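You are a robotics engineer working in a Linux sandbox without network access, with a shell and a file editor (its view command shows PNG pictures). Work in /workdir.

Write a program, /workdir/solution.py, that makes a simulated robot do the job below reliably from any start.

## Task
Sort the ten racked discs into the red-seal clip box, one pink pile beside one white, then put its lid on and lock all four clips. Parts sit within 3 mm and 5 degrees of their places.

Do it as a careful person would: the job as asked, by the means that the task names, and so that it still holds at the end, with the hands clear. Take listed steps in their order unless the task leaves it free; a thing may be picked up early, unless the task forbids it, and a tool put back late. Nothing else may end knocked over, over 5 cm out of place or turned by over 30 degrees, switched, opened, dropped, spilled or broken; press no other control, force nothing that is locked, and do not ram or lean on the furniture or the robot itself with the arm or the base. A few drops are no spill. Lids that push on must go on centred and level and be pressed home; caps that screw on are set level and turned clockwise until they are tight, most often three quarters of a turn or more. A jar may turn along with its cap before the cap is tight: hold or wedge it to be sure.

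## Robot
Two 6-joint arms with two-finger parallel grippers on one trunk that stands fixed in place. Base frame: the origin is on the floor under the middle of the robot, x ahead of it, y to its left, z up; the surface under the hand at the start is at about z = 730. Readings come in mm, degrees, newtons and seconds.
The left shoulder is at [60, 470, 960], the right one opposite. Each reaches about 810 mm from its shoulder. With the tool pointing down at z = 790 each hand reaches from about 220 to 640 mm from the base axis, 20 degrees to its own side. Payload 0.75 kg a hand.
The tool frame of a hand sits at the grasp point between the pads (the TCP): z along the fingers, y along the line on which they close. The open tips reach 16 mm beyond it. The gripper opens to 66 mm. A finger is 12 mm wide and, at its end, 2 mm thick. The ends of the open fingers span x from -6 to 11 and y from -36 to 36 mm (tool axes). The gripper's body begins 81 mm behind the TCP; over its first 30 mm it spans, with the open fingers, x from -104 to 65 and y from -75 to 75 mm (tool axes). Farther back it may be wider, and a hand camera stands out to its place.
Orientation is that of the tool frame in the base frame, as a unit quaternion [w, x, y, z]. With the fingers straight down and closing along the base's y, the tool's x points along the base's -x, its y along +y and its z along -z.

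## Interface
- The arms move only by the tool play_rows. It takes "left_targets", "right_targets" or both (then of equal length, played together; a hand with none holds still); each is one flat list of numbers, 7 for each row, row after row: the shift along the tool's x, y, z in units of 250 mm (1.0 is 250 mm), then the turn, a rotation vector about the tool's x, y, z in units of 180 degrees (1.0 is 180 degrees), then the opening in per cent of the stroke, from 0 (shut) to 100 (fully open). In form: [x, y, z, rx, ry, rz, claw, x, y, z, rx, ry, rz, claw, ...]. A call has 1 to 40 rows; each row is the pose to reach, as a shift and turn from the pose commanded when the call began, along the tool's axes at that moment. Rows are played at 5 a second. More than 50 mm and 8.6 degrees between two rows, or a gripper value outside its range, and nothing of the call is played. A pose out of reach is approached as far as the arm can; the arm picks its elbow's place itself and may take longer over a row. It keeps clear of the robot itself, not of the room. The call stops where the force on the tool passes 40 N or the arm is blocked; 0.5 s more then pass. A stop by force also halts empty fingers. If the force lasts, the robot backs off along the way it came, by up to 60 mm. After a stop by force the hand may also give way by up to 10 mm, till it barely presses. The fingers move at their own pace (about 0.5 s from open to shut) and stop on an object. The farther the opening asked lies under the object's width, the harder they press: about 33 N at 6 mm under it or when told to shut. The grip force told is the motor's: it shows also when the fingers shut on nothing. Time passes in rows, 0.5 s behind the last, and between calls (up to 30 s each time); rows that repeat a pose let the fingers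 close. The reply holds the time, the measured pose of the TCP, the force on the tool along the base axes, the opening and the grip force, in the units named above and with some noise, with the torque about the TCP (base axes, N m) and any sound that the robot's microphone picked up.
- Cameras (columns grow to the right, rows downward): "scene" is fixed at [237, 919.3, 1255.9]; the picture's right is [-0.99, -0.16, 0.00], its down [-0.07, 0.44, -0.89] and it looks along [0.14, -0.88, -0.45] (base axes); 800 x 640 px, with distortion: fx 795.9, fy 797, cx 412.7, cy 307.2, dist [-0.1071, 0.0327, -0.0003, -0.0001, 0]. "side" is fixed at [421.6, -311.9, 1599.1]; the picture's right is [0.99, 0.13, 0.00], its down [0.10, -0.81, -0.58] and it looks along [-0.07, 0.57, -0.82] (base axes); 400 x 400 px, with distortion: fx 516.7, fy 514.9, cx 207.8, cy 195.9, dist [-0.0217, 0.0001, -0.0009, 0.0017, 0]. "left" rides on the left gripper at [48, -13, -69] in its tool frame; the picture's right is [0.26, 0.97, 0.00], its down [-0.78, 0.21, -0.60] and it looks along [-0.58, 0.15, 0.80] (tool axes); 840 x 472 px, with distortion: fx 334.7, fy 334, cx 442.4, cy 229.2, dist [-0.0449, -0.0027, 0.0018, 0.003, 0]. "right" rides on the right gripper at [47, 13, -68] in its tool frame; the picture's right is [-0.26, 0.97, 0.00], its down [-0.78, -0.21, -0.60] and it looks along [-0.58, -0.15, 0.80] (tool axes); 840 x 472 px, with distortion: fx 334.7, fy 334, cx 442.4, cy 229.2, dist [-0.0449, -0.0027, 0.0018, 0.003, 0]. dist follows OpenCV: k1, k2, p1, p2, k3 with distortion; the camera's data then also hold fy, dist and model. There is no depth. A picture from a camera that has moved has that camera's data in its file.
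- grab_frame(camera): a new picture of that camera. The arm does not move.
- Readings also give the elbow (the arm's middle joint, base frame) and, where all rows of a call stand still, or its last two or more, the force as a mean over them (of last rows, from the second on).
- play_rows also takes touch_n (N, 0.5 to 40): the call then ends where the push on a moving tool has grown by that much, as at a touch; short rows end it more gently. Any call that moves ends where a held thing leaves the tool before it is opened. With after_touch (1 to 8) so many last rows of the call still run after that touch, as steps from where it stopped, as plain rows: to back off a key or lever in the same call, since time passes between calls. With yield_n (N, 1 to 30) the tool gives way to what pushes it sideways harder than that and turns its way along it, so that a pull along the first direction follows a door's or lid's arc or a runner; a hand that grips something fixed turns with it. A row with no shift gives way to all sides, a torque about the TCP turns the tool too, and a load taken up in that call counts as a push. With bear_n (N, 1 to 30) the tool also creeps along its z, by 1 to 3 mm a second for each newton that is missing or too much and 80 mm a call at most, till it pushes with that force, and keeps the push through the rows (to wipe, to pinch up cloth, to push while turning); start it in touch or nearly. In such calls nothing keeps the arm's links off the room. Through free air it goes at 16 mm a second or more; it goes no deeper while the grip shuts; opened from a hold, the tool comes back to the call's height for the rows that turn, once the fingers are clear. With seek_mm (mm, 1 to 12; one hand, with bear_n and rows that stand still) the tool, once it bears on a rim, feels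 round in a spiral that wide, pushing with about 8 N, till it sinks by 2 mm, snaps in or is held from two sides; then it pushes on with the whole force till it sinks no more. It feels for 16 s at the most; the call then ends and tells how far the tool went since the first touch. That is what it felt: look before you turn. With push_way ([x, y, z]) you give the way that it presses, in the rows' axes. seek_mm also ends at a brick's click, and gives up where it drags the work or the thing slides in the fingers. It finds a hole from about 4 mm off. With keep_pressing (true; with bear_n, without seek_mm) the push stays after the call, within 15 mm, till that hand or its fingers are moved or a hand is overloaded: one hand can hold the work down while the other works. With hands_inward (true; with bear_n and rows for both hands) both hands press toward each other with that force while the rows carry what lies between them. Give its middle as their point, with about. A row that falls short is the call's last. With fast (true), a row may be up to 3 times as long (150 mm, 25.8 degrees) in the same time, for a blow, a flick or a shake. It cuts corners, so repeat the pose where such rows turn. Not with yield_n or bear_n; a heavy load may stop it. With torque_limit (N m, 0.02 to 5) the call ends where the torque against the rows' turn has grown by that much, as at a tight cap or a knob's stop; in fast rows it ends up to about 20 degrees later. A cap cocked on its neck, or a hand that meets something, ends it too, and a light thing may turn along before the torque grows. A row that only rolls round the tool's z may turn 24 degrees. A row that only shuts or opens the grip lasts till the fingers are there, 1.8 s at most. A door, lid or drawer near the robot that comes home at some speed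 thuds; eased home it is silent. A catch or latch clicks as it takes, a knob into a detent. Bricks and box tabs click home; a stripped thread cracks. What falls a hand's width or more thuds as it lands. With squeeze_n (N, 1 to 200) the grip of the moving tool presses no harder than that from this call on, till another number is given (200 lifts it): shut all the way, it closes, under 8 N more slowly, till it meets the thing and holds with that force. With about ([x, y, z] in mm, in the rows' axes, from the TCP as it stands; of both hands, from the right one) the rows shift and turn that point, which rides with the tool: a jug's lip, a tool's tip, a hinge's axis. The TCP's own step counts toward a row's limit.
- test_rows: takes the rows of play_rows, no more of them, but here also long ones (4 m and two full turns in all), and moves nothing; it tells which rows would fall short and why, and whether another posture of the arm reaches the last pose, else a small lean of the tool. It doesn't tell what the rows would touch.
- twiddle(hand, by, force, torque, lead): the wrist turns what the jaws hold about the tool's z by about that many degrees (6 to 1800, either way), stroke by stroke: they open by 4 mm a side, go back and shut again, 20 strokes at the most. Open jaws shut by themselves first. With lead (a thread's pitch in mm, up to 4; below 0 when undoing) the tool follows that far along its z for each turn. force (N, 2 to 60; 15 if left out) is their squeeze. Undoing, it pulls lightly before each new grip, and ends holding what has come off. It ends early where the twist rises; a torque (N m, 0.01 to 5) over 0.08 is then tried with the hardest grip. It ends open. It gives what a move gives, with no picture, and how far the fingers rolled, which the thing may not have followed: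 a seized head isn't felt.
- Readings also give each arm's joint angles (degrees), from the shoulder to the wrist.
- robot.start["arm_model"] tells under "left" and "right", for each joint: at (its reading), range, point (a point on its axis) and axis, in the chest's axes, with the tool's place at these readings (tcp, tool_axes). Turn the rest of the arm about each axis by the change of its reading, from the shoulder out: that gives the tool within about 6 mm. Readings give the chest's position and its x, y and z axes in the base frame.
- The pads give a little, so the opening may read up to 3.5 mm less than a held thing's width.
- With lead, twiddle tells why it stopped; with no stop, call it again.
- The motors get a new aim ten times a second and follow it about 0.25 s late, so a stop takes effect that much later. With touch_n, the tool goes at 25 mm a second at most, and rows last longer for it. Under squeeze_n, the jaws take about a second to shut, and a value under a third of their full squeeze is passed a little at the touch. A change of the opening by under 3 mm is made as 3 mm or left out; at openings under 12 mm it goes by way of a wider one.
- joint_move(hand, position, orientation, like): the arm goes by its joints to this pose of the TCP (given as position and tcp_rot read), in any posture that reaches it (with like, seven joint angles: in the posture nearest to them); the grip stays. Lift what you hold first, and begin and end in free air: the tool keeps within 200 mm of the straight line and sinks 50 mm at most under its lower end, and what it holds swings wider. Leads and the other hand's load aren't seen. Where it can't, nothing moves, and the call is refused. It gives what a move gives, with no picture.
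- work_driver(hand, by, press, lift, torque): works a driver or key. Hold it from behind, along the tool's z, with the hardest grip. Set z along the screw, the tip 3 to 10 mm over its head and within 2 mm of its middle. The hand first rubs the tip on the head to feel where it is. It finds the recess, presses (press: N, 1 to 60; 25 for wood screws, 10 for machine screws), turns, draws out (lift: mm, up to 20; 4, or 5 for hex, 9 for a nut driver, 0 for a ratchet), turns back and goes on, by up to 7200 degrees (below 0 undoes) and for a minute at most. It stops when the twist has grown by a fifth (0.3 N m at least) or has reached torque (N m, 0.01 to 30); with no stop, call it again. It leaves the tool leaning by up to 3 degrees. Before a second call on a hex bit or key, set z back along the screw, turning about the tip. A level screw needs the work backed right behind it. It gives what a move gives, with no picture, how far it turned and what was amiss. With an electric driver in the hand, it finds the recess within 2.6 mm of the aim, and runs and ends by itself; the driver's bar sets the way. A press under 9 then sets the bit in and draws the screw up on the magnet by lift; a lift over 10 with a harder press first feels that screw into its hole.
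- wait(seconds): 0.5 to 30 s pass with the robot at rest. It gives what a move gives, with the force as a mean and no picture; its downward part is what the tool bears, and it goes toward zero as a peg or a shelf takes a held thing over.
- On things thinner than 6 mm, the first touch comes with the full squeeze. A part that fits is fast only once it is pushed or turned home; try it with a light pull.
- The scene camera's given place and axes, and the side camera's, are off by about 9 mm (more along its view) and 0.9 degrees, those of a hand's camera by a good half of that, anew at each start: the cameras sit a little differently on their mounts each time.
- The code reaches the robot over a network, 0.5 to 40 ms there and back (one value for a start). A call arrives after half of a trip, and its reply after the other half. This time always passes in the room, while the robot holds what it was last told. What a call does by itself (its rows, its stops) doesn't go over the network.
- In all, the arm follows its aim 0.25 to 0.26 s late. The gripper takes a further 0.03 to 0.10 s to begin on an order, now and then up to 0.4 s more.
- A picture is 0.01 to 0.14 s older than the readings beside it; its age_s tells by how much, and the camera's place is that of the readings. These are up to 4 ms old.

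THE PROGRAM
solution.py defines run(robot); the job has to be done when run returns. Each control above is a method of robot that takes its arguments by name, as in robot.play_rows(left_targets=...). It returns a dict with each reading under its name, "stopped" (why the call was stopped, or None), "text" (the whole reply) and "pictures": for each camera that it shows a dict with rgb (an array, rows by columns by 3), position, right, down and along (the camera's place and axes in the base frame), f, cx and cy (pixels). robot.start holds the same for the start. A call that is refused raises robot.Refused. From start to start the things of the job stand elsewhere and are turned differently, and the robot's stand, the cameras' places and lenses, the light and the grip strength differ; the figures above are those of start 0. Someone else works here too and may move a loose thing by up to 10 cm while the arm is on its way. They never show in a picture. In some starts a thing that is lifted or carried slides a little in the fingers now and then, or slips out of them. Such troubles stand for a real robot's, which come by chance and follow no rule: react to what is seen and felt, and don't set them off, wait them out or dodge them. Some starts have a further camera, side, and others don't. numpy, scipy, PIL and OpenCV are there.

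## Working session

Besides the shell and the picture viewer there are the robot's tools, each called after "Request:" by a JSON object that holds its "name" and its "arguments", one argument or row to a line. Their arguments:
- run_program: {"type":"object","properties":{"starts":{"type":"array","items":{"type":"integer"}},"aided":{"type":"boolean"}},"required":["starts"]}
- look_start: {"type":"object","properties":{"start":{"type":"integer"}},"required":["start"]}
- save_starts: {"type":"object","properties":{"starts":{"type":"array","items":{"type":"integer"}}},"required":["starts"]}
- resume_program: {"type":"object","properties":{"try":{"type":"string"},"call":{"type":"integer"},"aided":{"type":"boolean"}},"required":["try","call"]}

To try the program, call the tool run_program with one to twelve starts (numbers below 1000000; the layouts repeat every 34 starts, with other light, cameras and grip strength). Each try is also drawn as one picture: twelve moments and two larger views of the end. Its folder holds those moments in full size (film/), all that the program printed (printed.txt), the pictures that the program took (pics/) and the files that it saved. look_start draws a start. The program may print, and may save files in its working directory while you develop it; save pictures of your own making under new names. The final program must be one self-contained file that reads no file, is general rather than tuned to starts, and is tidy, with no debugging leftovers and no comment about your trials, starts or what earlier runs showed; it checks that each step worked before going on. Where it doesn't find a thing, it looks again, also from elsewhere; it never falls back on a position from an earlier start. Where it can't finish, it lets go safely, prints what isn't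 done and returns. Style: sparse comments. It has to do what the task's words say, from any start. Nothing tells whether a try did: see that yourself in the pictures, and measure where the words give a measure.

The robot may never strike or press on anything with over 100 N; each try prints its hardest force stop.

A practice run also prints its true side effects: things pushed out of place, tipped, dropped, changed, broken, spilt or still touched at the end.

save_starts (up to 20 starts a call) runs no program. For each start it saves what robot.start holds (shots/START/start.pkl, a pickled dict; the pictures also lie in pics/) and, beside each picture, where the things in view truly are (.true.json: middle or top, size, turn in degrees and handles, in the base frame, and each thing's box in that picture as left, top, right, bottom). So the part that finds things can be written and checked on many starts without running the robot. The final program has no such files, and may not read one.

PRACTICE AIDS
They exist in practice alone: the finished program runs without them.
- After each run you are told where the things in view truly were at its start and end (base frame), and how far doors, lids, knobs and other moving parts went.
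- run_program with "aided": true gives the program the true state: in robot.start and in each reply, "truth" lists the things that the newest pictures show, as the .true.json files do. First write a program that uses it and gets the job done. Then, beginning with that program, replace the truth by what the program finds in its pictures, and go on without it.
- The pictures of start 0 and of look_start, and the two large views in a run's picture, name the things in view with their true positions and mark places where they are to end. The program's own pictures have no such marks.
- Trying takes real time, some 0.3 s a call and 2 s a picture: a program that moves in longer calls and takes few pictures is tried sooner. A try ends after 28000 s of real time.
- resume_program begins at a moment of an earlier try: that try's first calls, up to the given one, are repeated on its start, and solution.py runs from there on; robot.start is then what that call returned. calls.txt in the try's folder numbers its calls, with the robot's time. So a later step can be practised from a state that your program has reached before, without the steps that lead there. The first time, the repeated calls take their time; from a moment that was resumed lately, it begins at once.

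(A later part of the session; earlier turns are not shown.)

```bash
cd /workdir; cat dev/src/30_world.py dev/src/40_plan.py
```

```text
# ------------------------------------------------------------------- world

RESTING = np.array([1, 1, 0.01, 0.01, 0.01, 0.6])
SLIDING = {"disc": np.array([5, 0.2, 7, 0.3, 0, 0.3]), "lid": np.array([4, 4, 4, 4, 4, 3])}
FACE = np.vstack([circle(r, n) for r, n in ((8, 5), (16, 10), (23, 14), (29, 18))])


class Thing:
    """Something whose pose is tracked, relative to the base, to a tool or to another thing."""

    def __init__(self, kind):
        self.kind = kind
        self.parent = self.local = None
        self.height = TABLE + (LID_ON_BLOCK if kind == "lid" else 0)
        self.share = self.weakest = 0.0
        self.count = self.visible = self.misses = 0
        self.tracked = True
        self.slid = np.zeros(3)

    @property
    def pose(self):
        return self.local if self.parent is None else self.parent.pose @ self.local


class Disc:
    """One of the ten discs, with the colour seen on it so far."""

    def __init__(self, rack, slot):
        self.rack, self.slot, self.seat = rack, slot, shift(0, slot, DISC_IN_RACK)
        self.red = self.weight = 0.0

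    def drawn(self, height):
        """Its pose when drawn this far out of the slot, rolled toward the rack's middle so that it cannot jam."""
        roll = np.sign(self.slot) * min(0.7 + 0.4 * height, 9)
        return self.rack.pose @ shift(0, self.slot, RACK[2]) @ spin(roll, 0, 0) @ up(DISC_IN_RACK - RACK[2] + height)

    @property
    def colour(self):
        return "pink" if self.red > 0.1 * self.weight else "white"


class World:
    """A Kalman filter over the arms' errors, the cameras and the things."""

    def __init__(self, arms, scene):
        self.arms = arms
        self.racks = [Thing("rack"), Thing("rack")]
        self.box, self.lid = Thing("box"), Thing("lid")
        self.disc = Thing("disc")
        self.piles = {"pink": Thing("disc"), "white": Thing("disc")}
        self.wall = Thing("wall")
        self.wall.local, self.wall.tracked, self.wall_score = shift(530, 0, TABLE), False, 0
        self.loose = [*self.racks, self.box, self.lid]
        self.things = [*self.loose, self.disc, *self.piles.values(), self.wall]
        self.cameras = {name: Thing("camera") for name in (*SIDES, "scene")}
        self.racked = [Disc(rack, slot) for rack in self.racks for slot in SLOTS]
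        self.current = None
        self.block_pose = None
        self.block, first = {}, 0
        for key in [*arms.values(), *self.cameras.values(), *self.things]:
            self.block[key] = slice(first, first + (len(ARM_DOUBT) if isinstance(key, Arm) else 6))
            first = self.block[key].stop
        self.cover = np.zeros((first, first))
        for side, arm in arms.items():
            self.doubt(arm, ARM_DOUBT)
            self.place(self.cameras[side], arm.given_mount, np.zeros(6), arm)
        self.place(self.cameras["scene"], scene.given, (7, 7, 14, 0.8, 0.8, 0.8))

    def doubt(self, key, sigma):
        self.cover[self.block[key], self.block[key]] += np.diag(np.square(sigma))

    def place(self, thing, local, sigma=np.zeros(6), parent=None):
        thing.local, thing.parent = local, parent
        self.cover[self.block[thing]] = self.cover[:, self.block[thing]] = 0
        self.doubt(thing, sigma)

    def travelled(self, arm, angles):
        """The part of a joint's error that varies with posture is forgotten as the joint turns."""
        keep = np.exp(-abs(angles) / 25)
        fade = np.ones(len(self.cover))
        fade[self.block[arm]][15:] = keep
        self.cover *= np.outer(fade, fade)
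        self.doubt(arm, np.r_[np.zeros(15), REST_DOUBT * np.sqrt(1 - keep ** 2)])
        arm.error[15:] *= keep

    def frame(self, key, state, known):
        """The pose of a tool or thing at this state, and its change with the state."""
        if key not in known:
            block, slope = self.block[key], np.zeros((6, len(state)))
            if isinstance(key, Arm):
                T, slope[:, block] = key.locate(state[block])
            else:
                T, slope[:, block] = key.local @ twist(state[block]), np.eye(6)
                if key.parent is not None:
                    above, moves = self.frame(key.parent, state, known)
                    T, slope = above @ T, slope + adjoint(T) @ moves
            known[key] = T, slope
        return known[key]

    def predict(self, view):
        view.pose = self.cameras[view.name].pose

    def standing(self):
        """The discs outside the box whose places are known, with their poses."""
        found = [(d, d.rack.pose @ d.seat) for d in self.racked
                 if d.rack.local is not None and d is not self.current]
        return found + [(self.current, self.disc.pose)] if self.current else found

    def drop_disc(self):
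        self.current = self.disc.parent = self.disc.local = None

    def hidden(self, eye, P, thing=None):
        hidden = np.zeros(len(P), bool)
        for _, T in self.standing():
            hidden |= behind_disc(T, eye, P)
        if isinstance(self.lid.parent, Arm) and thing is not self.lid:
            hidden |= behind_lid(self.lid.pose, eye, P)
        return hidden

    def outline(self, view, thing):
        T, eye = thing.pose, view.pose[:3, 3]
        edges = OUTLINES[thing.kind](apply(inv(T), eye))
        P = apply(T, edges.points)
        hidden = self.hidden(eye, P, thing)
        if thing.parent in self.racks:
            hidden |= P[:, 2] < TABLE + RACK[2] + 3
        return edges.only(~hidden)

    def fit(self, view, things, guess=True):
        """Fits the state to a picture, and notes for each thing how well it agrees."""
        outlines = {thing: self.outline(view, thing) for thing in things}
        outlines = {thing: edges for thing, edges in outlines.items() if len(edges.points)}
        for thing in things:
            thing.share, thing.count, thing.visible = 0.0, 0, 0

        # Each outline may also be a little off in this picture alone.
        n = len(self.cover)
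        slack = [0.15 + 0.001 * norm(thing.pose[:3, 3] - view.pose[:3, 3]) for thing in outlines]
        prior = block_diag(self.cover, np.diag(np.square(np.outer(slack, (1, 1, 2, 0.7, 0.7, 0.5)).ravel())))

        def matches(state, reach):
            known, pairs = {}, []
            camera, slope = self.frame(self.cameras[view.name], state, known)
            for i, (thing, edges) in enumerate(outlines.items()):
                own = slice(n + 6 * i, n + 6 * i + 6)
                T, moves = self.frame(thing, state, known)
                match = Match(view, edges, inv(camera) @ T @ twist(state[own]), reach)
                J = match.by_camera @ slope + match.by_thing @ moves
                J[:, own] = match.by_thing
                pairs.append((match, J))
            return pairs

        zero = np.zeros(len(prior))
        if not outlines:
            return zero, self.cover
        state, spread = gamble(matches, prior, zero) if guess else (zero, 9)
        tries = [settle(matches, prior, state, spread)]
        for _ in range(3 if spread > 10 else 0):
            if agreement(tries[-1][2])[0] > 0.85:
                break
            again = gamble(matches, prior, tries[-1][0] * RNG.integers(2))[0]
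            tries.append(settle(matches, prior, again, spread))
        state, cover, pairs = max(tries, key=lambda t: agreement(t[2])[1])
        for thing, (match, _) in zip(outlines, pairs):
            thing.count, thing.visible = int(match.good.sum()), int(match.visible.sum())
            thing.share = thing.count / max(thing.visible, 1)
            thing.weakest = match.weakest(match.side)
            if thing.kind != "disc":
                # A thing that has slid along one of its sides still fits that side.
                thing.share = min(thing.share, 1.4 * match.weakest(match.side % 2))
        return state[:n], cover[:n, :n]

    def update(self, view, things=None):
        """Takes in a picture. Things that do not lie on its edges are left out; returns the others."""
        things = [t for t in things or self.things if t.local is not None and t.tracked]
        for thing in things:
            if thing.parent is None:
                self.doubt(thing, 0.12 * RESTING)
        while things:
            state, cover = self.fit(view, things)
            bad = [t for t in things if t.share < 0.55 and t.count]
            if not bad:
                self.accept(state, cover)
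                break
            things.remove(min(bad, key=lambda t: t.share))
        self.predict(view)
        return [t for t in things if t.count >= (10 if t.kind == "disc" else 16)]

    def accept(self, state, cover):
        self.cover = (cover + cover.T) / 2
        for key, block in self.block.items():
            if isinstance(key, Arm):
                key.error += state[block]
            elif key.local is not None:
                key.local = key.local @ twist(state[block])

    def read_colours(self, view, seen):
        eye, grey = view.pose[:3, 3], np.median(view.channels["red"][::4, ::4])
        for disc, T in self.standing():
            if (self.disc if disc is self.current else disc.rack) not in seen:
                continue
            P = apply(T, FACE)
            keep = view.shows(view.pixels(P)) & ~self.hidden(eye, P) & (P[:, 2] > TABLE + RACK[2] + 6)
            if keep.sum() >= 6 and view.breadth(T) > 9:
                weight = keep.mean() * min(view.breadth(T), 40)
                disc.red += weight * np.clip(view.median("red", P[keep]) - grey, -0.05, 0.25)
                disc.weight += weight

    def follow_slide(self, view, thing):
        """Seeks a held thing that may have slid in the fingers. Returns whether it was found."""
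        before = self.cover.copy()
        self.doubt(thing, SLIDING[thing.kind])
        state, cover = self.fit(view, [thing])
        found = thing.share > 0.78 and thing.count >= 15
        if thing is self.disc:
            # The box's rim can pass for the edge of a disc that sits higher, but a disc only slides downward.
            move = thing.pose[:3, :3] @ state[self.block[thing]][:3]
            found = found and norm(move) > 3.5 and move[2] < 0
        self.cover = before
        if found:
            self.accept(state, cover)
        return found

    def find(self, view, thing, near=None, height=None):
        """Looks for a thing all over the table, or near a pose. Returns whether it was found."""
        before, best = (thing.local, self.cover.copy(), thing.count, thing.visible), None
        for T in candidates(view, thing.kind, height or thing.height, near):
            if before[0] is not None and T[:, 0] @ before[0][:, 0] < 0:
                T = T @ spin(0, 0, 180)
            if any(overlap(thing.kind, T, t) for t in self.loose if t is not thing):
                continue
            self.place(thing, T, (60, 60, 0.3, 0.1, 0.1, 20))
            state, cover = self.fit(view, [thing], guess=False)
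            enough = thing.count >= 66
            if thing.kind == "rack":
                enough = thing.count >= 52 and thing.weakest > 0.55 and self.shows_discs(view, thing, state, near is None)
            if enough and thing.share > 0.7 and (best is None or thing.count * thing.share > best[0]):
                best = (thing.count * thing.share, T, state, cover, thing.count, thing.visible)
        if best is None:
            thing.local, self.cover, thing.count, thing.visible = before
            return False
        _, thing.local, state, cover, thing.count, thing.visible = best
        thing.height = height or thing.height
        for disc in self.racked:
            if disc.rack is thing and near is None:
                disc.red = disc.weight = 0.0
        self.accept(state, cover)
        self.predict(view)
        return True

    def shows_discs(self, view, rack, state, needed):
        """Whether the rack's discs stand out from its wood at this state. A wooden floor has none."""
        camera, T = (self.frame(key, state, {})[0] for key in (self.cameras[view.name], rack))
        T = view.pose @ inv(camera) @ T
        discs = [T @ disc.seat for disc in self.racked if disc.rack is rack]
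        top = view.median("wood", apply(T, grid((-36, 36), range(-85, 86, 10), (RACK[2],))))
        faces = [view.median("wood", apply(D, FACE[FACE[:, 2] > -5])) for D in discs if view.breadth(D) > 5]
        faces = [face for face in faces if face is not None]
        return top is not None and len(faces) >= needed * min(2, len(discs)) and all(face < 0.75 * top for face in faces)

    def find_wall(self, view):
        """Takes the wall's place from this picture if it shows there better than in any before."""
        score, T = table_edge(view, self.lid.pose)
        if score > max(self.wall_score, 4):
            # The wall shares the errors of the lid, beside which it was seen.
            wall, lid, A = self.block[self.wall], self.block[self.lid], adjoint(inv(self.lid.pose) @ T)
            self.cover[wall] = A @ self.cover[lid]
            self.cover[:, wall] = self.cover[:, lid] @ A.T
            self.wall.local, self.wall_score = T, score


def overlap(kind, T, other):
    """Whether a thing at T would lie well inside another."""
    if other.local is None or other.parent is not None or not other.tracked:
        return False
    size = {"rack": RACK[:2], "box": BOX[:2], "lid": LID}
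    inner = grid((-0.7, -0.35, 0, 0.35, 0.7), (-0.7, 0, 0.7), (0,)) * (*size[kind], 1)
    return bool((abs(apply(inv(other.pose) @ T, inner)[:, :2]) < size[other.kind] - 5).all(1).any())


def candidates(view, kind, height, near=None, count=6):
    """The poses at which a thing's rectangle best fits the picture as laid out on the table."""
    cell = 2.0
    middle, half = ((430, 110), 235) if near is None else (near[:2, 3], 125)
    axis = (np.arange(2 * half + 1) - half) * cell
    gx, gy = np.meshgrid(axis, axis)
    channel, heights, size = {"rack": ("wood", (0, RACK[2]), RACK[:2]), "box": ("light", (57.5,), (77, 49.5)),
                              "lid": ("red", (0,), (76.6, 49.3))}[kind]
    layers = []
    for z in heights:
        uv = view.pixels(np.stack([gx + middle[0], gy + middle[1], 0 * gx + height + z], -1))
        layer = cv2.GaussianBlur(sample(view.channels[channel], uv), (0, 0), 0.7)
        layers.append(np.where(view.shows(uv), layer / view.floor[channel], np.nan).astype(np.float32))
    peaks = []
    for yaw in range(0, 180, 3):
        R = about("z", yaw)[:2, :2]
        warp = np.c_[R, half - R @ (half, half)]
        maps = [cv2.warpAffine(m, warp, m.shape, flags=cv2.INTER_LINEAR | cv2.WARP_INVERSE_MAP,
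                               borderValue=np.nan) for m in layers]
        eye = R.T @ (view.pose[:2, 3] - middle)
        score = 0
        for k, sign in itertools.product((0, 1), (1, -1)):
            if kind == "rack":
                low, high = (np.roll(m, 2 * sign, 1 - k) - np.roll(m, -2 * sign, 1 - k) for m in maps)
                edge = np.where((eye[k] - (gx, gy)[k]) * sign > 0, low, high) / 6
            else:
                edge = (maps[0] - np.maximum(np.roll(maps[0], 3, 1 - k), np.roll(maps[0], -3, 1 - k))) / 2
            edge = np.nan_to_num(np.clip(edge, -0.3, 1))
            length = int(2 * (size[1 - k] - 8) / cell) | 1
            line = cv2.blur(edge, (1, length) if k == 0 else (length, 1))
            line = cv2.dilate(line, np.ones((1, 3) if k == 0 else (3, 1)))
            score = score + np.roll(line, -sign * round(size[k] / cell), 1 - k)
        for _ in range(3):
            row, col = np.unravel_index(score.argmax(), score.shape)
            peaks.append((score[row, col], *(R @ (axis[col], axis[row]) + middle), yaw))
            score[max(row - 12, 0):row + 13, max(col - 12, 0):col + 13] = -9
    kept = []
    for _, x, y, yaw in sorted(peaks, reverse=True):
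        again = any(np.hypot(x - a, y - b) < 20 and abs((yaw - c + 90) % 180 - 90) < 20 for a, b, c in kept)
        if 180 < x < 720 and not again and len(kept) < count:
            kept.append((x, y, yaw))
    poses = [level(x, y, height, yaw) for x, y, yaw in kept]
    # The edge of a disc can pass for the end of its rack.
    return poses + [T @ shift(0, y, 0) for T in poses[:2] for y in (-18, 18) if kind == "rack"]


def table_edge(view, lid):
    """How clearly the grey table meets the lighter, warmer wall behind the lid, and the frame of that edge."""
    xs, found = np.arange(42, 240, 2.0), []
    P = grid(xs, np.arange(-380, 381, 8.0), (0,))
    for yaw in np.arange(-3, 3.1, 0.5):
        T = level(*lid[:2, 3], TABLE, yaw)
        uv = view.pixels(apply(T, P)).reshape(len(xs), -1, 2)
        clear = view.shows(uv) & ~behind_lid(lid, view.pose[:3, 3], apply(T, P)).reshape(len(xs), -1)
        tint = sample(view.channels["light"], uv) + 5 * sample(view.channels["wood"], uv)
        score = (np.clip(tint[4:] - tint[:-4], -0.4, 0.4) * clear[4:] * clear[:-4]).sum(1)
        score = np.convolve(score, np.ones(3) / 3, "same")
        found.append((score.max(), T @ shift(xs[2 + score.argmax()], 0, 0)))
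    return max(found, key=lambda edge: edge[0])


def flap_haze(view, lid, k, wall):
    """How much lighter than the table it is where flap k would stand out; None if the picture cannot tell."""
    F = lid @ spin(0, 0, 90 * k) @ shift(HINGE[k % 2], 0, 1)
    eye = apply(inv(F), view.pose[:3, 3])
    P = grid((7, 10, 13, 26, 29, 32), np.linspace(-0.7, 0.7, 11) * FLAP_HALF[k % 2], (0,))
    rays = apply(F, P) - view.pose[:3, 3]
    behind = (view.pose[0, 3] + rays[:, 0] / rays[:, 2] * (TABLE - view.pose[2, 3])).reshape(6, 11)
    uv = view.pixels(apply(F, P)).reshape(6, 11, 2)
    light, wood = (sample(view.channels[name], uv) for name in ("light", "wood"))
    usable = (view.shows(uv) & (behind > TABLE_EDGE) & (behind < wall[0, 3] - 15)).all(0)
    usable &= (np.ptp(wood, axis=0) < 0.1) & (np.ptp(light[3:], axis=0) < 0.15)
    if eye[0] > 0.15 * eye[2] or usable.sum() < 5:
        return None
    return np.median((light[:3].min(0) - light[3:].mean(0))[usable])


# ---------------------------------------------------------------- planning

class Solid:
    """A convex part that rides with the tool, and the extra room it should be given."""

    def __init__(self, points, room):
        hull = ConvexHull(points)
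        self.points, self.room = hull.points[hull.vertices], room
        self.planes = np.unique(hull.equations.round(4), axis=0)

    def distance(self, P):
        return (P @ self.planes[:, :3].T + self.planes[:, 3]).max(1).min()


FINGER = [Solid(FINGER_HULLS[0], 0), Solid(np.vstack([FINGER_HULLS[1], grid((-28, 24), (2, 30), (-81,))]), 1)]
PALM = [Solid(grid((-22, 22), (-75, 75), (-111, -81)), 6),
        Solid(grid((-38, 38), (-36, 36), (-235, -111)), 6),
        Solid(np.vstack([grid((-125, -90), (-23, 23), (-150, -93)), grid((-20,), (-23, 23), (-150, -110))]), 6),
        Solid(grid((20, 68), (-30, 30), (-100, -62)), 4)]
LID_SHAPE = np.vstack([grid((-1, 1), (-1, 1), (-7.5, 3)) * (*half, 1) for half in
                       (LID, (HINGE[0] + FLAP_LENGTH, FLAP_HALF[0]), (FLAP_HALF[1], HINGE[1] + FLAP_LENGTH))])
DISC_SHAPE = np.vstack([circle(DISC_R, 12) + Y, circle(DISC_R, 12) - Y])


def border(hx, hy, z, step):
    xs, ys = (np.linspace(-h, h, int(2 * h / step) + 2) for h in (hx, hy))
    return np.vstack([grid(xs, (-hy, hy), (z,)), grid((-hx, hx), ys, (z,))])


CLOUDS = {"rack": np.vstack([border(RACK[0] - d, RACK[1], RACK[2], 9) for d in (0, 20)]),
          "box": np.vstack([border(79, 51.5, 60, 5), border(74.4, 46.9, 60, 4), border(73.8, 46.3, 42, 9)]),
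          "lid": np.vstack([border(*LID, 3, 7), border(HINGE[0] + FLAP_LENGTH, FLAP_HALF[0] - 8, 3, 9),
                            border(FLAP_HALF[1] - 10, HINGE[1] + FLAP_LENGTH, 3, 9)]),
          "block": border(*BLOCK, 7),
          "turret": np.vstack([apply(up(z) @ spin(90, 0, 0), circle(r, 40))
                               for z, r in ((-120, 100), *((z, 78) for z in range(-105, 61, 15)))]),
          "disc": np.vstack([circle(DISC_R, 40), circle(22, 14)])}


class Room:
    """What a hand must keep clear of, as the world stands now."""

    def __init__(self, world, skip=(), held=None):
        clouds = [grid((BENCH_EDGE,), np.arange(-500, 600, 10), (BENCH_TOP,))]
        clouds += [arm.shoulder + CLOUDS["turret"] for arm in world.arms.values()]
        clouds += [apply(t.pose, CLOUDS[t.kind]) for t in world.loose
                   if t.local is not None and not isinstance(t.parent, Arm) and t not in skip]
        clouds += [apply(T, CLOUDS["disc"]) for disc, T in world.standing()
                   if disc is not world.current or not isinstance(world.disc.parent, Arm)]
        if world.block_pose is not None:
            clouds.append(apply(world.block_pose, CLOUDS["block"]))
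        self.points, self.to_wall = np.vstack(clouds), -inv(world.wall.pose)[0]
        racks = [rack.pose[1, 3] for rack in world.racks if rack.local is not None]
        self.sides = np.add(sorted(racks) if len(racks) == 2 else (-200, 370), (-100, 100))
        self.load = []
        if held is not None:
            self.load = [Solid(apply(held.local, LID_SHAPE if held.kind == "lid" else DISC_SHAPE), 0)]

    def clearance(self, T, opening):
        P = apply(inv(T), self.points)
        P = np.vstack([P[norm(P - (0, 0, -60), axis=1) < 230], (0, 0, 999)])
        least = np.inf
        for solids, sign, out in ((PALM + self.load, 1, 0), (FINGER, 1, opening / 2), (FINGER, -1, opening / 2)):
            mirror = np.array([1, sign, 1])
            for solid in solids:
                x, y, z = apply(T, (solid.points + out * Y) * mirror).T
                # Cords and fittings may hang on the wall to either side of the work.
                fittings = np.minimum(abs(y - np.clip(y, *self.sides)), 40)
                wall = self.to_wall[0] * x + self.to_wall[1] * y + self.to_wall[3] - fittings
                fixed = np.min([z - TABLE, wall, np.maximum(x - BENCH_EDGE, z - BENCH_TOP)])
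                least = min(least, min(fixed, solid.distance(P * mirror - out * Y)) - solid.room)
        return least


def crowded(world, thing):
    """Whether a rack, or the lid with the box under it, all but touches something else."""
    own = apply(thing.pose, CLOUDS["box" if thing is world.lid else "rack"])[:, :2]
    others = [apply(t.pose, CLOUDS[t.kind]) for t in world.loose if t is not thing and t.parent is None]
    others = np.vstack([*others, apply(world.block_pose, CLOUDS["block"])])
    return own[:, 0].min() < BENCH_EDGE + 4 or distance_matrix(own, others[:, :2]).min() < 6


def strain(arm, q):
    """How awkward a posture is, and how far it lies from the present one."""
    near_limit = np.maximum(14 - np.minimum(q - JOINT_LOW, JOINT_HIGH - q), 0).sum()
    return 0.5 * near_limit + 0.02 * abs(q[3]) + 0.01 * abs(q[5]) + 0.008 * abs(q - arm.joints).sum()


def choose(arm, room, options, opening, need=2.0, ample=10.0):
    """The best of (cost, poses, plan) options that the arm reaches with room to spare: (cost, plan) or None."""
    ranked = []
    for cost, poses, plan in options:
        postures = []
        for T in poses:
            postures.append(arm.aim(T))
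            if not arm.reaches(postures[-1]):
                break
        else:
            if abs(np.diff(postures, axis=0)).max(initial=0) < 60:
                cost += max(strain(arm, q) for q in postures) + arm.whim * RNG.random()
                ranked.append((cost, poses, plan))
    best = None
    for cost, poses, plan in sorted(ranked, key=lambda option: option[0]):
        if best and cost >= best[0]:
            break
        clearance = np.inf
        for T, width in zip(poses, np.broadcast_to(opening, len(poses))):
            clearance = min(clearance, room.clearance(T, width))
            if clearance < need:
                break
        cost += 10 * max(ample - clearance, 0) / (ample - need)
        if clearance >= need and (best is None or cost < best[0]):
            best = cost, plan
    return best


def joint_path(arm, a, b, step=36.0):
    middle = arm.forward((a + b) / 2)
    length, angle = np.add(gap(arm.forward(a), middle), gap(middle, arm.forward(b)))
    n = int(max(2, np.ceil(length / step), np.ceil(angle / 6.5), np.ceil(abs(b - a).max() / 9)))
    return [a + (b - a) * i / n for i in range(1, n + 1)]


def lifted(arm, T, height, inward):
    """A pose raised by this height, and drawn toward the shoulder by a share of it."""
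    return shift(*height * (Z + inward * unit((arm.shoulder - T[:3, 3]) * (1, 1, 0)))) @ T


def raised(arm, q, height):
    return np.clip(arm.inverse(lifted(arm, arm.forward(q), height, 0.4)), JOINT_LOW, JOINT_HIGH)


def route(arm, room, goal, opening):
    """A path of readings to the goal, as low and direct as leaves room on the way."""
    start = arm.joints
    ends = [room.clearance(arm.true_pose(q), opening) for q in (start, goal)]
    best = None
    for first, last in ((0, 0), (40, 0), (0, 40), (40, 40), (90, 40), (40, 90), (90, 90), (150, 150), (230, 230)):
        stations = [start] + [raised(arm, q, h) for q, h in ((start, first), (goal, last)) if h] + [goal]
        path = [q for a, b in zip(stations, stations[1:]) for q in joint_path(arm, a, b)]
        spare = min(room.clearance(arm.true_pose(q), opening)
                    - min(24, ends[0] - 2 + 2 * (i + 1), ends[1] - 2 + 2 * (len(path) - 1 - i))
                    for i, q in enumerate(path))
        if spare >= 0:
            return path
        if best is None or spare > best[0]:
            best = spare, path
    if best[0] < -14:
        raise Trouble("no clear way for the arm")
    return best[1]


def sighting(R, mount, target, distance, aside):
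    """The tool's pose, turned by R, at which its camera sees the target clear of the fingers."""
    return pose(R, target - R @ (mount[:3, 3] * (1, 0, 1) + distance * unit(np.array([-0.36, aside, 1]))))
```

```bash
cd /workdir; cat dev/src/50_robot.py; sed -n 1,330p dev/src/60_job.py
```

```text
# ------------------------------------------------------- moving and looking

class Body:
    """Moves the arms and takes pictures, keeping the world estimate up to date."""

    def __init__(self, robot):
        self.robot = robot
        self.arms = {side: Arm(side, robot.start) for side in SIDES}
        self.world = World(self.arms, View("scene", robot.start["pictures"]["scene"]))
        self.parked = set()
        self.clicks = self.snaps = 0
        self.lost = True

    def take(self, reply):
        self.clicks += reply["text"].count("click")
        self.snaps += reply["text"].count("snap")
        for arm in self.arms.values():
            before = arm.joints
            arm.read(reply)
            self.world.travelled(arm, arm.joints - before)

    def send(self, arm, commands, openings, pressing=False):
        """Plays joint commands; raises Trouble if the arm was stopped or fell short."""
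        self.parked.discard(arm)
        try:
            reply = self.robot.play_rows(**{arm.side + "_targets": arm.rows(commands, openings)})
        except self.robot.Refused as refusal:
            raise Trouble(f"a move was refused ({refusal})") from None
        self.take(reply)
        arm.command, arm.asked = commands[-1], openings[-1]
        if "left the tool" in (reply["stopped"] or ""):
            self.lose(self.held(arm))
        resting = arm.joints - arm.lags(arm.joints).mean(0)
        length, angle = gap(arm.forward(resting), arm.forward(arm.command))
        if reply["stopped"] or (not pressing and (length > 22 or angle > 7)):
            arm.command, arm.in_step = arm.joints if reply["stopped"] else resting, False
            raise Trouble(f"the {arm.side} arm did not get there ({reply['stopped'] or 'it fell short'})")

    def push(self, arm, commands, openings):
        """Plays commands that lie beyond what the tool touches."""
        rows = [(q, opening) for a, b, opening in zip([arm.command, *commands], commands, openings)
                for q in dense(arm, [a, b])]
        self.send(arm, *zip(*rows), pressing=True)

    def resync(self, arm):
        """In free air, gives an absolute command, so that later rows start from a known pose."""
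        command = arm.joints - arm.lags(arm.joints).mean(0)
        T = arm.forward(command)
        x, y, z, w = Rotation.from_matrix(T[:3, :3]).as_quat().tolist()
        try:
            self.take(self.robot.joint_move(hand=arm.side, position=T[:3, 3].tolist(), orientation=[w, x, y, z]))
        except self.robot.Refused:
            return
        arm.command, arm.in_step = command, True

    def follow(self, arm, path, opening=None, rest=1):
        """Leads an arm along a path of readings."""
        commands = arm.commands(path)
        commands = dense(arm, [arm.command] + commands) + commands[-1:] * rest
        for i in range(0, len(commands), 40):
            part = commands[i:i + 40]
            self.send(arm, part, [arm.asked if opening is None else opening] * len(part))

    def straight(self, arm, *goals, step=12.0, **options):
        """Moves the tool straight through true poses, step mm a row."""
        path = []
        for start, goal in zip((arm.pose, *goals), goals):
            length, angle = gap(start, goal)
            n = int(max(1, np.ceil(length / step), np.ceil(angle / min(6, step / 2))))
            path += [arm.aim(blend(start, goal, i / n)) for i in range(1, n + 1)]
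        if any(abs(b - a).max() > 35 or b[2] < 5 for a, b in zip([arm.joints] + path, path)):
            raise Trouble("a straight move is out of the arm's reach")
        self.follow(arm, path, **options)

    def rise(self, arm, height, **options):
        """Lifts the tool straight up, or a little inward where the arm is nearly stretched."""
        self.straight(arm, lifted(arm, arm.pose, height, 0.15 * arm.stretched), **options)

    def nudge(self, arm, goal, within=0.6, tries=3):
        """Brings the tool to a true pose nearby, in free air, learning the joints' lag on the way."""
        for _ in range(tries):
            before, wanted = arm.joints, arm.aim(goal)
            if norm(apply(arm.pose, TIP) - apply(goal, TIP)) < within and gap(arm.pose, goal)[1] < min(within, 0.6):
                return
            self.straight(arm, goal, step=6, rest=2)
            miss = np.clip(arm.joints - wanted, -0.6, 0.6) * (abs(wanted - before) > 0.03)
            share = np.where(wanted > before, [[0.8], [0.2]], [[0.2], [0.8]])
            arm.trim = np.clip(arm.trim + share * miss, -1.2, 1.2)

    def grip(self, arm, opening, rows=3):
        self.send(arm, [arm.command] * rows, [opening] * rows)

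    def held(self, arm):
        return next((t for t in (self.world.disc, self.world.lid) if t.parent is arm), None)

    def lose(self, thing):
        """Notes that a thing has slipped out of the fingers."""
        world = self.world
        if thing is world.disc:
            world.drop_disc()
        elif thing is world.lid:
            world.place(thing, level(*thing.pose[:2, 3], thing.height, heading(thing.pose)), 10 * RESTING)
            self.lost = True

    def room(self, arm, skip=()):
        return Room(self.world, skip, self.held(arm))

    def travel(self, arm, goal, opening=None):
        """Takes the tool to a true pose round whatever is in the way, the other arm parked."""
        for other in self.arms.values():
            if other is not arm:
                self.park(other)
        self.go(arm, goal, opening)

    def go(self, arm, goal, opening=None):
        if not arm.in_step:
            self.resync(arm)
        wide = max(arm.opening, opening or 0)
        path = route(arm, self.room(arm), arm.aim(goal), wide)
        last = path[-1] - path[-2]
        self.follow(arm, path[:-1] + [path[-1] - share * last for share in (0.4, 0.12, 0)], opening, rest=2)

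    def park(self, arm):
        if arm not in self.parked:
            self.go(arm, shift(250, arm.shoulder[1], 1080) @ DOWN)
            self.parked.add(arm)

    def picture(self, name):
        view = View(name, self.robot.grab_frame(camera=name)["pictures"][name])
        self.world.predict(view)
        for arm in self.arms.values():
            to_camera = inv(view.pose) @ arm.pose
            for hull, sign in itertools.product(FINGER_HULLS, (1, -1)):
                view.hide(apply(to_camera, (hull + arm.opening / 2 * Y) * (1, sign, 1)))
            if arm.side != name:
                for solid in PALM:
                    view.hide(apply(to_camera, solid.points))
                joints = (arm.shoulder - 100 * Z, arm.shoulder, arm.elbow(arm.joints), apply(arm.pose, -HAND * Z))
                for ends in zip(joints, joints[1:]):
                    view.hide(apply(inv(view.pose), np.vstack([end + grid(*[(-35, 35)] * 3) for end in ends])))
        return view


def dense(arm, commands):
    """Fills in commands so that no row is too long; the first is left out."""
    out = []
    for a, b in zip(commands, commands[1:]):
        length, angle = gap(arm.forward(a), arm.forward(b))
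        n = int(max(1, np.ceil(length / 44), np.ceil(angle / 7.8)))
        out += [b] if n == 1 else dense(arm, [a + (b - a) * i / n for i in range(n + 1)])
    return out


# ------------------------------------------------------------------- grips

BITE = 18.0
PICKING, LOOSE, LOWERING, PINCHING = 20.0, 9.0, 28.0, 26.0
FLAP_ARC = ((12, -12), (9.5, -14), (7, -15.5), (5, -16.5), (3, -17.5), (1, -18))
LEANING = np.array([2.2, 1.2, 0.8, 2.0, 0.01, 1.5])
CLIP_TRIES = 4
SURVEY = (("left", 430, 230), ("left", 440, 60), ("left", 360, 20), ("left", 360, 200),
          ("right", 430, -70), ("right", 400, 50))
SLIDES = sorted(grid((-37, -30, -22, -12, -5, 0, 5, 12, 22, 30, 37), (-18, 0, 18), (0,)), key=norm)[1:]
PICKS = list(itertools.product((0, 180), range(-70, 71, 10)))
PILE_END = {"pink": 0, "white": 180}


def disc_grip(D, flip, lean):
    return D @ spin(0, 0, flip) @ spin(0, lean, 0) @ up(DISC_R - BITE) @ DOWN @ shift(*-TIP)


def leaning(pile, way, tilt):
    """The frame at the top of a disc that stands on the pile's edge, by the end wall if way is 0.

    Its z runs down the disc, and its y out of the upper face.
    """
    return pile @ spin(0, 0, way) @ shift(DISC_R - 0.8, 0, 0) @ spin(0, -tilt, 0) @ up(2 * DISC_R) @ spin(0, 0, -90) @ DOWN


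def disc_release(pile, height, way, tilt, flip):
    return (pile @ shift(-0.15 * height, 0, height + 1.5) @ inv(pile)
            @ leaning(pile, way, tilt) @ up(DISC_R) @ spin(0, 0, flip))


def letting_down(pile, slope, way, tilt, flip, opening=LOWERING, bite=8):
    """The tool's pose at which the disc's top rests on the lower finger at this slope."""
    top = pose(leaning(pile, way, tilt)[:3, :3], leaning(pile, way, 90 - slope)[:3, 3])
    return top @ shift(0, opening / 2 + 1, bite) @ spin(0, 0, flip) @ shift(*-TIP)


def lid_grip(end, side, flip, lean):
    """A pinch across a corner of the lid's ridge, in the lid's frame, with the outer finger the lower."""
    corner = level(72.8 * end, 45.3 * side, 4.8 * abs(np.sin(np.radians(lean))) - 2.0, np.degrees(np.arctan2(side, end)))
    return corner @ spin(0, 7, 0) @ spin(0, 0, flip) @ DOWN @ spin(0, lean, 0) @ shift(*-TIP)


def hooked(corner, height, pull):
    """The lid over its seat, with the held corner at this height and the opposite one bearing on the rim."""
    far, rise = -np.r_[corner * (LID - 7), 0], (height + 4) / 2
    tilt = np.degrees([-rise / (2 * far[1]), rise / (2 * far[0]), 0])
    return shift(*far + (*pull * corner, -4)) @ spin(*tilt) @ shift(*-far)


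def straddle(k, outer, inner, along, flip, lean):
    """The tool's pose in the lid's frame, and its opening, with one tip on the lid and one on flap k.

    The tips' places are measured outward from the flap's hinge.
    """
    out, down = outer[0] - inner, -2 - outer[1]
    middle = shift(HINGE[k % 2] + inner + out / 2, along, -2 - down / 2)
    roll = spin(0, np.degrees(np.arctan2(down, out)), 0) @ up(4.8 * abs(np.sin(np.radians(lean))))
    tool = spin(0, 0, flip) @ DOWN @ spin(0, lean, 0) @ shift(*-TIP)
    return spin(0, 0, 90 * k) @ middle @ roll @ tool, np.hypot(out, down)


# --------------------------------------------------------------------- job

class Job(Body):
    """The job as a series of steps, each chosen from the state that the last one left."""

    def __init__(self, robot):
        super().__init__(robot)
        self.uncalibrated = list(self.arms.values())
        self.counts = {"pink": 0, "white": 0}
        self.astray = []
        self.open_clips = {0, 1, 2, 3}
        self.tries = [0] * 4
        self.lid_on = self.inspected = False
        self.last = self.arms["left"]

    def next_step(self):
        world = self.world
        if self.uncalibrated:
            return self.calibrate
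        if self.lost:
            return self.survey
        if isinstance(world.disc.parent, Arm):
            return self.lay_disc
        if world.racked:
            return self.next_disc
        if isinstance(world.lid.parent, Arm):
            return self.lay_lid
        if not self.lid_on:
            return self.pick_lid
        if any(self.tries[k] < CLIP_TRIES for k in self.open_clips):
            return self.lock_clip
        return None if self.inspected else self.inspect

    def progress(self):
        return sum(self.counts.values()) + self.lid_on - len(self.open_clips)

    def work(self):
        best, idle, troubles = self.progress(), 0, 0
        while self.next_step() and idle < 24 and troubles < 9:
            try:
                self.next_step()()
            except Trouble as trouble:
                print("Trying again:", trouble)
                troubles += 1
                self.withdraw()
            idle += 1
            if self.progress() > best:
                best, idle, troubles = self.progress(), 0, 0
            for arm in self.arms.values():
                arm.whim = 3.0 * troubles
        self.finish()

    def finish(self):
        for arm in sorted(self.arms.values(), key=lambda arm: not self.held(arm)):
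            for step in (self.set_down, self.park):
                with contextlib.suppress(Trouble):
                    step(arm)
        missing = 2 * len(SLOTS) - sum(self.counts.values())
        if missing:
            print(f"Not done: {missing} of the discs are not on their piles.")
        for colour in self.astray:
            print(f"Perhaps not done: the {colour} pile was not seen lying in its place.")
        if not self.lid_on:
            print("Not done: the lid is not on the box.")
        if self.open_clips:
            print(f"Not done: {len(self.open_clips)} of the clips are not locked.")

    def set_down(self, arm):
        """Lowers what the hand still holds to a free spot on the table and lets it go."""
        held, options = self.held(arm), []
        if not held:
            return
        for x, y, yaw, flip in grid(range(260, 561, 60), range(-300, 481, 60), range(0, 360, 90), (0, 180)):
            spot = level(x, y, TABLE, yaw)
            T = (spot @ up(10) if held.kind == "lid" else disc_release(spot, 2, 0, 40, flip)) @ inv(held.local)
            options.append((0, [T, up(70) @ T], T))
        best = choose(arm, self.room(arm), options, PINCHING, need=1, ample=2)
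        if not best:
            raise Trouble("there is no free spot on the table")
        self.travel(arm, up(70) @ best[1])
        self.straight(arm, best[1], step=6)
        self.grip(arm, PINCHING)
        self.world.place(held, held.pose)
        self.rise(arm, 70)

    def withdraw(self):
        world = self.world
        for arm in self.arms.values():
            if arm.pose[2, 3] < 950:
                with contextlib.suppress(Trouble):
                    self.rise(arm, 50, step=10)
        if not isinstance(world.disc.parent, Arm):
            world.drop_disc()

    # Finding things

    def calibrate(self):
        """Finds how a hand's camera sits, from its own fingers against the wall."""
        arm = self.uncalibrated[0]
        best = 0, arm.given_mount
        for y, tilt, roll in ((300, 35, 0), (200, 45, 30), (380, 25, -30)):
            self.go(arm, shift(380, y * np.sign(arm.shoulder[1]), 1050) @ DOWN @ spin(0, -tilt, 0) @ spin(0, 0, roll))
            shots = []
            for opening in (22, 44, 66):
                self.grip(arm, opening, 4)
                shots.append((View(arm.side, self.robot.grab_frame(camera=arm.side)["pictures"][arm.side]), arm.opening))
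            mount, share = fit_mount(shots, arm.given_mount)
            best = max(best, (share, mount), key=lambda fit: fit[0])
            if share > 0.92:
                break
        self.world.place(self.world.cameras[arm.side], best[1], parent=arm)
        self.uncalibrated.remove(arm)

    def look(self, arm):
        """Takes a picture, and seeks what is no longer in its place. Returns the things seen."""
        world, view = self.world, self.picture(arm.side)
        held = self.held(arm)
        if held:
            world.doubt(held, 0.03 * SLIDING[held.kind])
        seen = world.update(view)
        if held is world.lid and held not in seen and world.follow_slide(view, held):
            seen.append(held)
        if held is world.disc and world.box in seen:
            self.watch_disc()
        for thing in (world.lid, *world.racks, world.box):
            if thing.parent is None and thing.tracked:
                if thing not in seen and self.seek(view, thing):
                    seen.append(thing)
                thing.misses = 0 if thing in seen else thing.misses + (thing.visible >= 40)
        world.read_colours(view, seen)
        self.view = view
        return seen

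    def watch_disc(self):
        """The hand sees its disc edge on, so it takes the scene camera to show a slide in the fingers."""
        world, T = self.world, self.world.disc.pose
        if abs(unit(world.cameras["scene"].pose[:3, 3] - T[:3, 3]) @ T[:3, 1]) > 0.25:
            view = self.picture("scene")
            if len(world.update(view, world.loose)) >= 2:
                world.follow_slide(view, world.disc)

    def seek(self, view, thing):
        """Looks for a thing near its last place and, in a survey, all over the table."""
        world = self.world
        if thing.local is None:
            return (thing is world.lid or world.lid.local is not None) and world.find(view, thing)
        if (thing.visible >= 50 or self.lost) and world.find(view, thing, thing.pose):
            return True
        if self.lost and thing is world.lid and not self.lid_on:
            return any(world.find(view, thing, height=TABLE + z) for z in (LID_ON_TABLE, LID_ON_BLOCK, LID_ON_BOX))
        return self.lost and thing.misses >= 2 and world.find(view, thing)

    def viewpoint(self, arm, target, distance, R, opening, tried=()):
        """A free pose, turned about as by R, from which the hand's camera looks down on the target."""
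        world, options = self.world, []
        aside = -0.6 * np.sign(world.lid.local[1, 3]) if world.lid.parent is arm else 0
        for tilt, yaw in itertools.product(grid(*[(-30, -15, 0, 15, 30)] * 2, (0,)), range(0, 360, 30)):
            T = sighting(turn(tilt) @ turn(yaw * Z) @ R, world.cameras[arm.side].local, target, distance, aside)
            slant = np.degrees(np.arccos(np.clip(-T[2, 2], -1, 1)))
            cost = norm(tilt) / 10 + min(yaw, 360 - yaw) / 10 + max(slant - 15, 0) / 4
            options.append((cost + 15 * sum(gap(T, old)[1] < 45 for old in tried), [T], T))
        best = choose(arm, self.room(arm), options, max(arm.opening, opening or 0), need=8, ample=20)

    def survey(self):
        """Looks over the whole table with both hands."""
        world, seen = self.world, set()
        wanted = {world.box, world.lid, *(disc.rack for disc in world.racked)}
        wanted = {thing for thing in wanted if thing.parent is None and thing.tracked}
        for distance, yaw in ((420, 0), (360, 30), (450, -30)):
            for side, x, y in SURVEY:
                arm = self.arms[side]
                opening = None if self.held(arm) else STROKE
                T = self.viewpoint(arm, (x, y, TABLE), distance, turn(yaw * Z) @ DOWN[:3, :3], opening)
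                if T is not None:
                    self.travel(arm, T, opening)
                    now = self.look(arm)
                    seen.update(now)
                    if world.block_pose is None and world.lid in now:
                        world.find_wall(self.view)
            if all(thing in seen and thing.misses < 2 for thing in wanted):
                break
        else:
            raise Trouble("not everything was found on the table")
        self.lost = False
        if world.block_pose is None:
            world.block_pose = world.lid.pose @ up(-LID_ON_BLOCK)
            if not world.wall_score:
                world.place(world.wall, shift(world.lid.pose[0, 3] + 75, 0, TABLE))

    def sight(self, arm, thing, R, opening=None):
        """Looks at a thing from above with the tool turned about as by R; if need be, from other places."""
        tried = []
        for distance in (220, 290, 360, 260):
            target = thing.pose[:3, 3] + (BOX[2] if thing is self.world.box else 0) * Z
            T = self.viewpoint(arm, target, distance, R, opening, tried)
            if T is not None:
                tried.append(T)
                self.travel(arm, T, opening)
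                seen = self.look(arm)
                if thing in seen and thing.count >= 35:
                    return seen
        self.lost = True
        raise Trouble(f"the {thing.kind} is not where it was")

    def arrive(self, arm, goal, thing, opening=None, sign=None):
        """Travels to goal(), over a thing, and makes sure that the thing, or a sign of it, is still there."""
        aimed = goal()
        self.travel(arm, aimed, opening)
        if (sign or thing) not in self.look(arm):
            self.sight(arm, thing, aimed[:3, :3])
            if gap(aimed, goal())[0] < 15:
                self.travel(arm, goal())
                self.look(arm)
        if gap(aimed, goal())[0] >= 15:
            raise Trouble(f"the {thing.kind} has moved")

    def approach(self, arm, goal, heights, wanted=()):
        """Comes down to goal(0) in stages, and corrects the aim from a picture at each."""
        for height in heights:
            self.straight(arm, goal(height), step=10)
            self.nudge(arm, goal(height), within=1.2, tries=2)
            aimed, seen = goal(height), self.look(arm)
            count, visible = (sum(thing.count for thing in wanted), sum(thing.visible for thing in wanted))
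            if not set(wanted) & set(seen) and count < 0.8 * visible:
                raise Trouble(f"the {wanted[0].kind} was lost from sight")
            if gap(aimed, goal(height))[0] > 8:
                raise Trouble("the aim has shifted")
        self.nudge(arm, goal(heights[-1]))

    # Making room

    def least_move(self, thing, reachable):
        """A short move of a thing over the table after which reachable() holds."""
        start = thing.local
        for needed in SLIDES:
            move = needed + 4 * unit(needed)
            thing.local = shift(*move) @ start
            allowed = (thing is self.world.lid or norm(thing.slid + move) < 45) and not crowded(self.world, thing)
            thing.local = shift(*needed) @ start
            helps = allowed and reachable()
            thing.local = start
            if helps:
                return move
        raise Trouble(f"no arm reaches far enough at the {thing.kind}")

    def check_move(self, arm, thing, move):
        """Lifts the hand off a thing that it has moved, and sees how far it went."""
        start = thing.pose
        self.rise(arm, 55, step=9)
        self.world.place(thing, shift(*move) @ start, 6 * RESTING)
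        self.sight(arm, thing, arm.pose[:3, :3])
        thing.slid += thing.pose[:3, 3] - start[:3, 3]

    def drag(self, arm, disc, plan):
        """Draws a rack along by one of its discs, to where the others are within reach."""
        world, rack = self.world, disc.rack
        move = self.least_move(rack, lambda: self.plan_pick(arm, Room(world), disc, [plan]) and self.within_reach(rack))
        self.reach_disc(arm, disc, plan)
        with contextlib.suppress(Trouble):
            self.grip(arm, 0, 4)
            self.straight(arm, shift(*move + Z) @ arm.pose, step=3, rest=2)
        self.grip(arm, PICKING)
        world.drop_disc()
        self.check_move(arm, rack, move)
```

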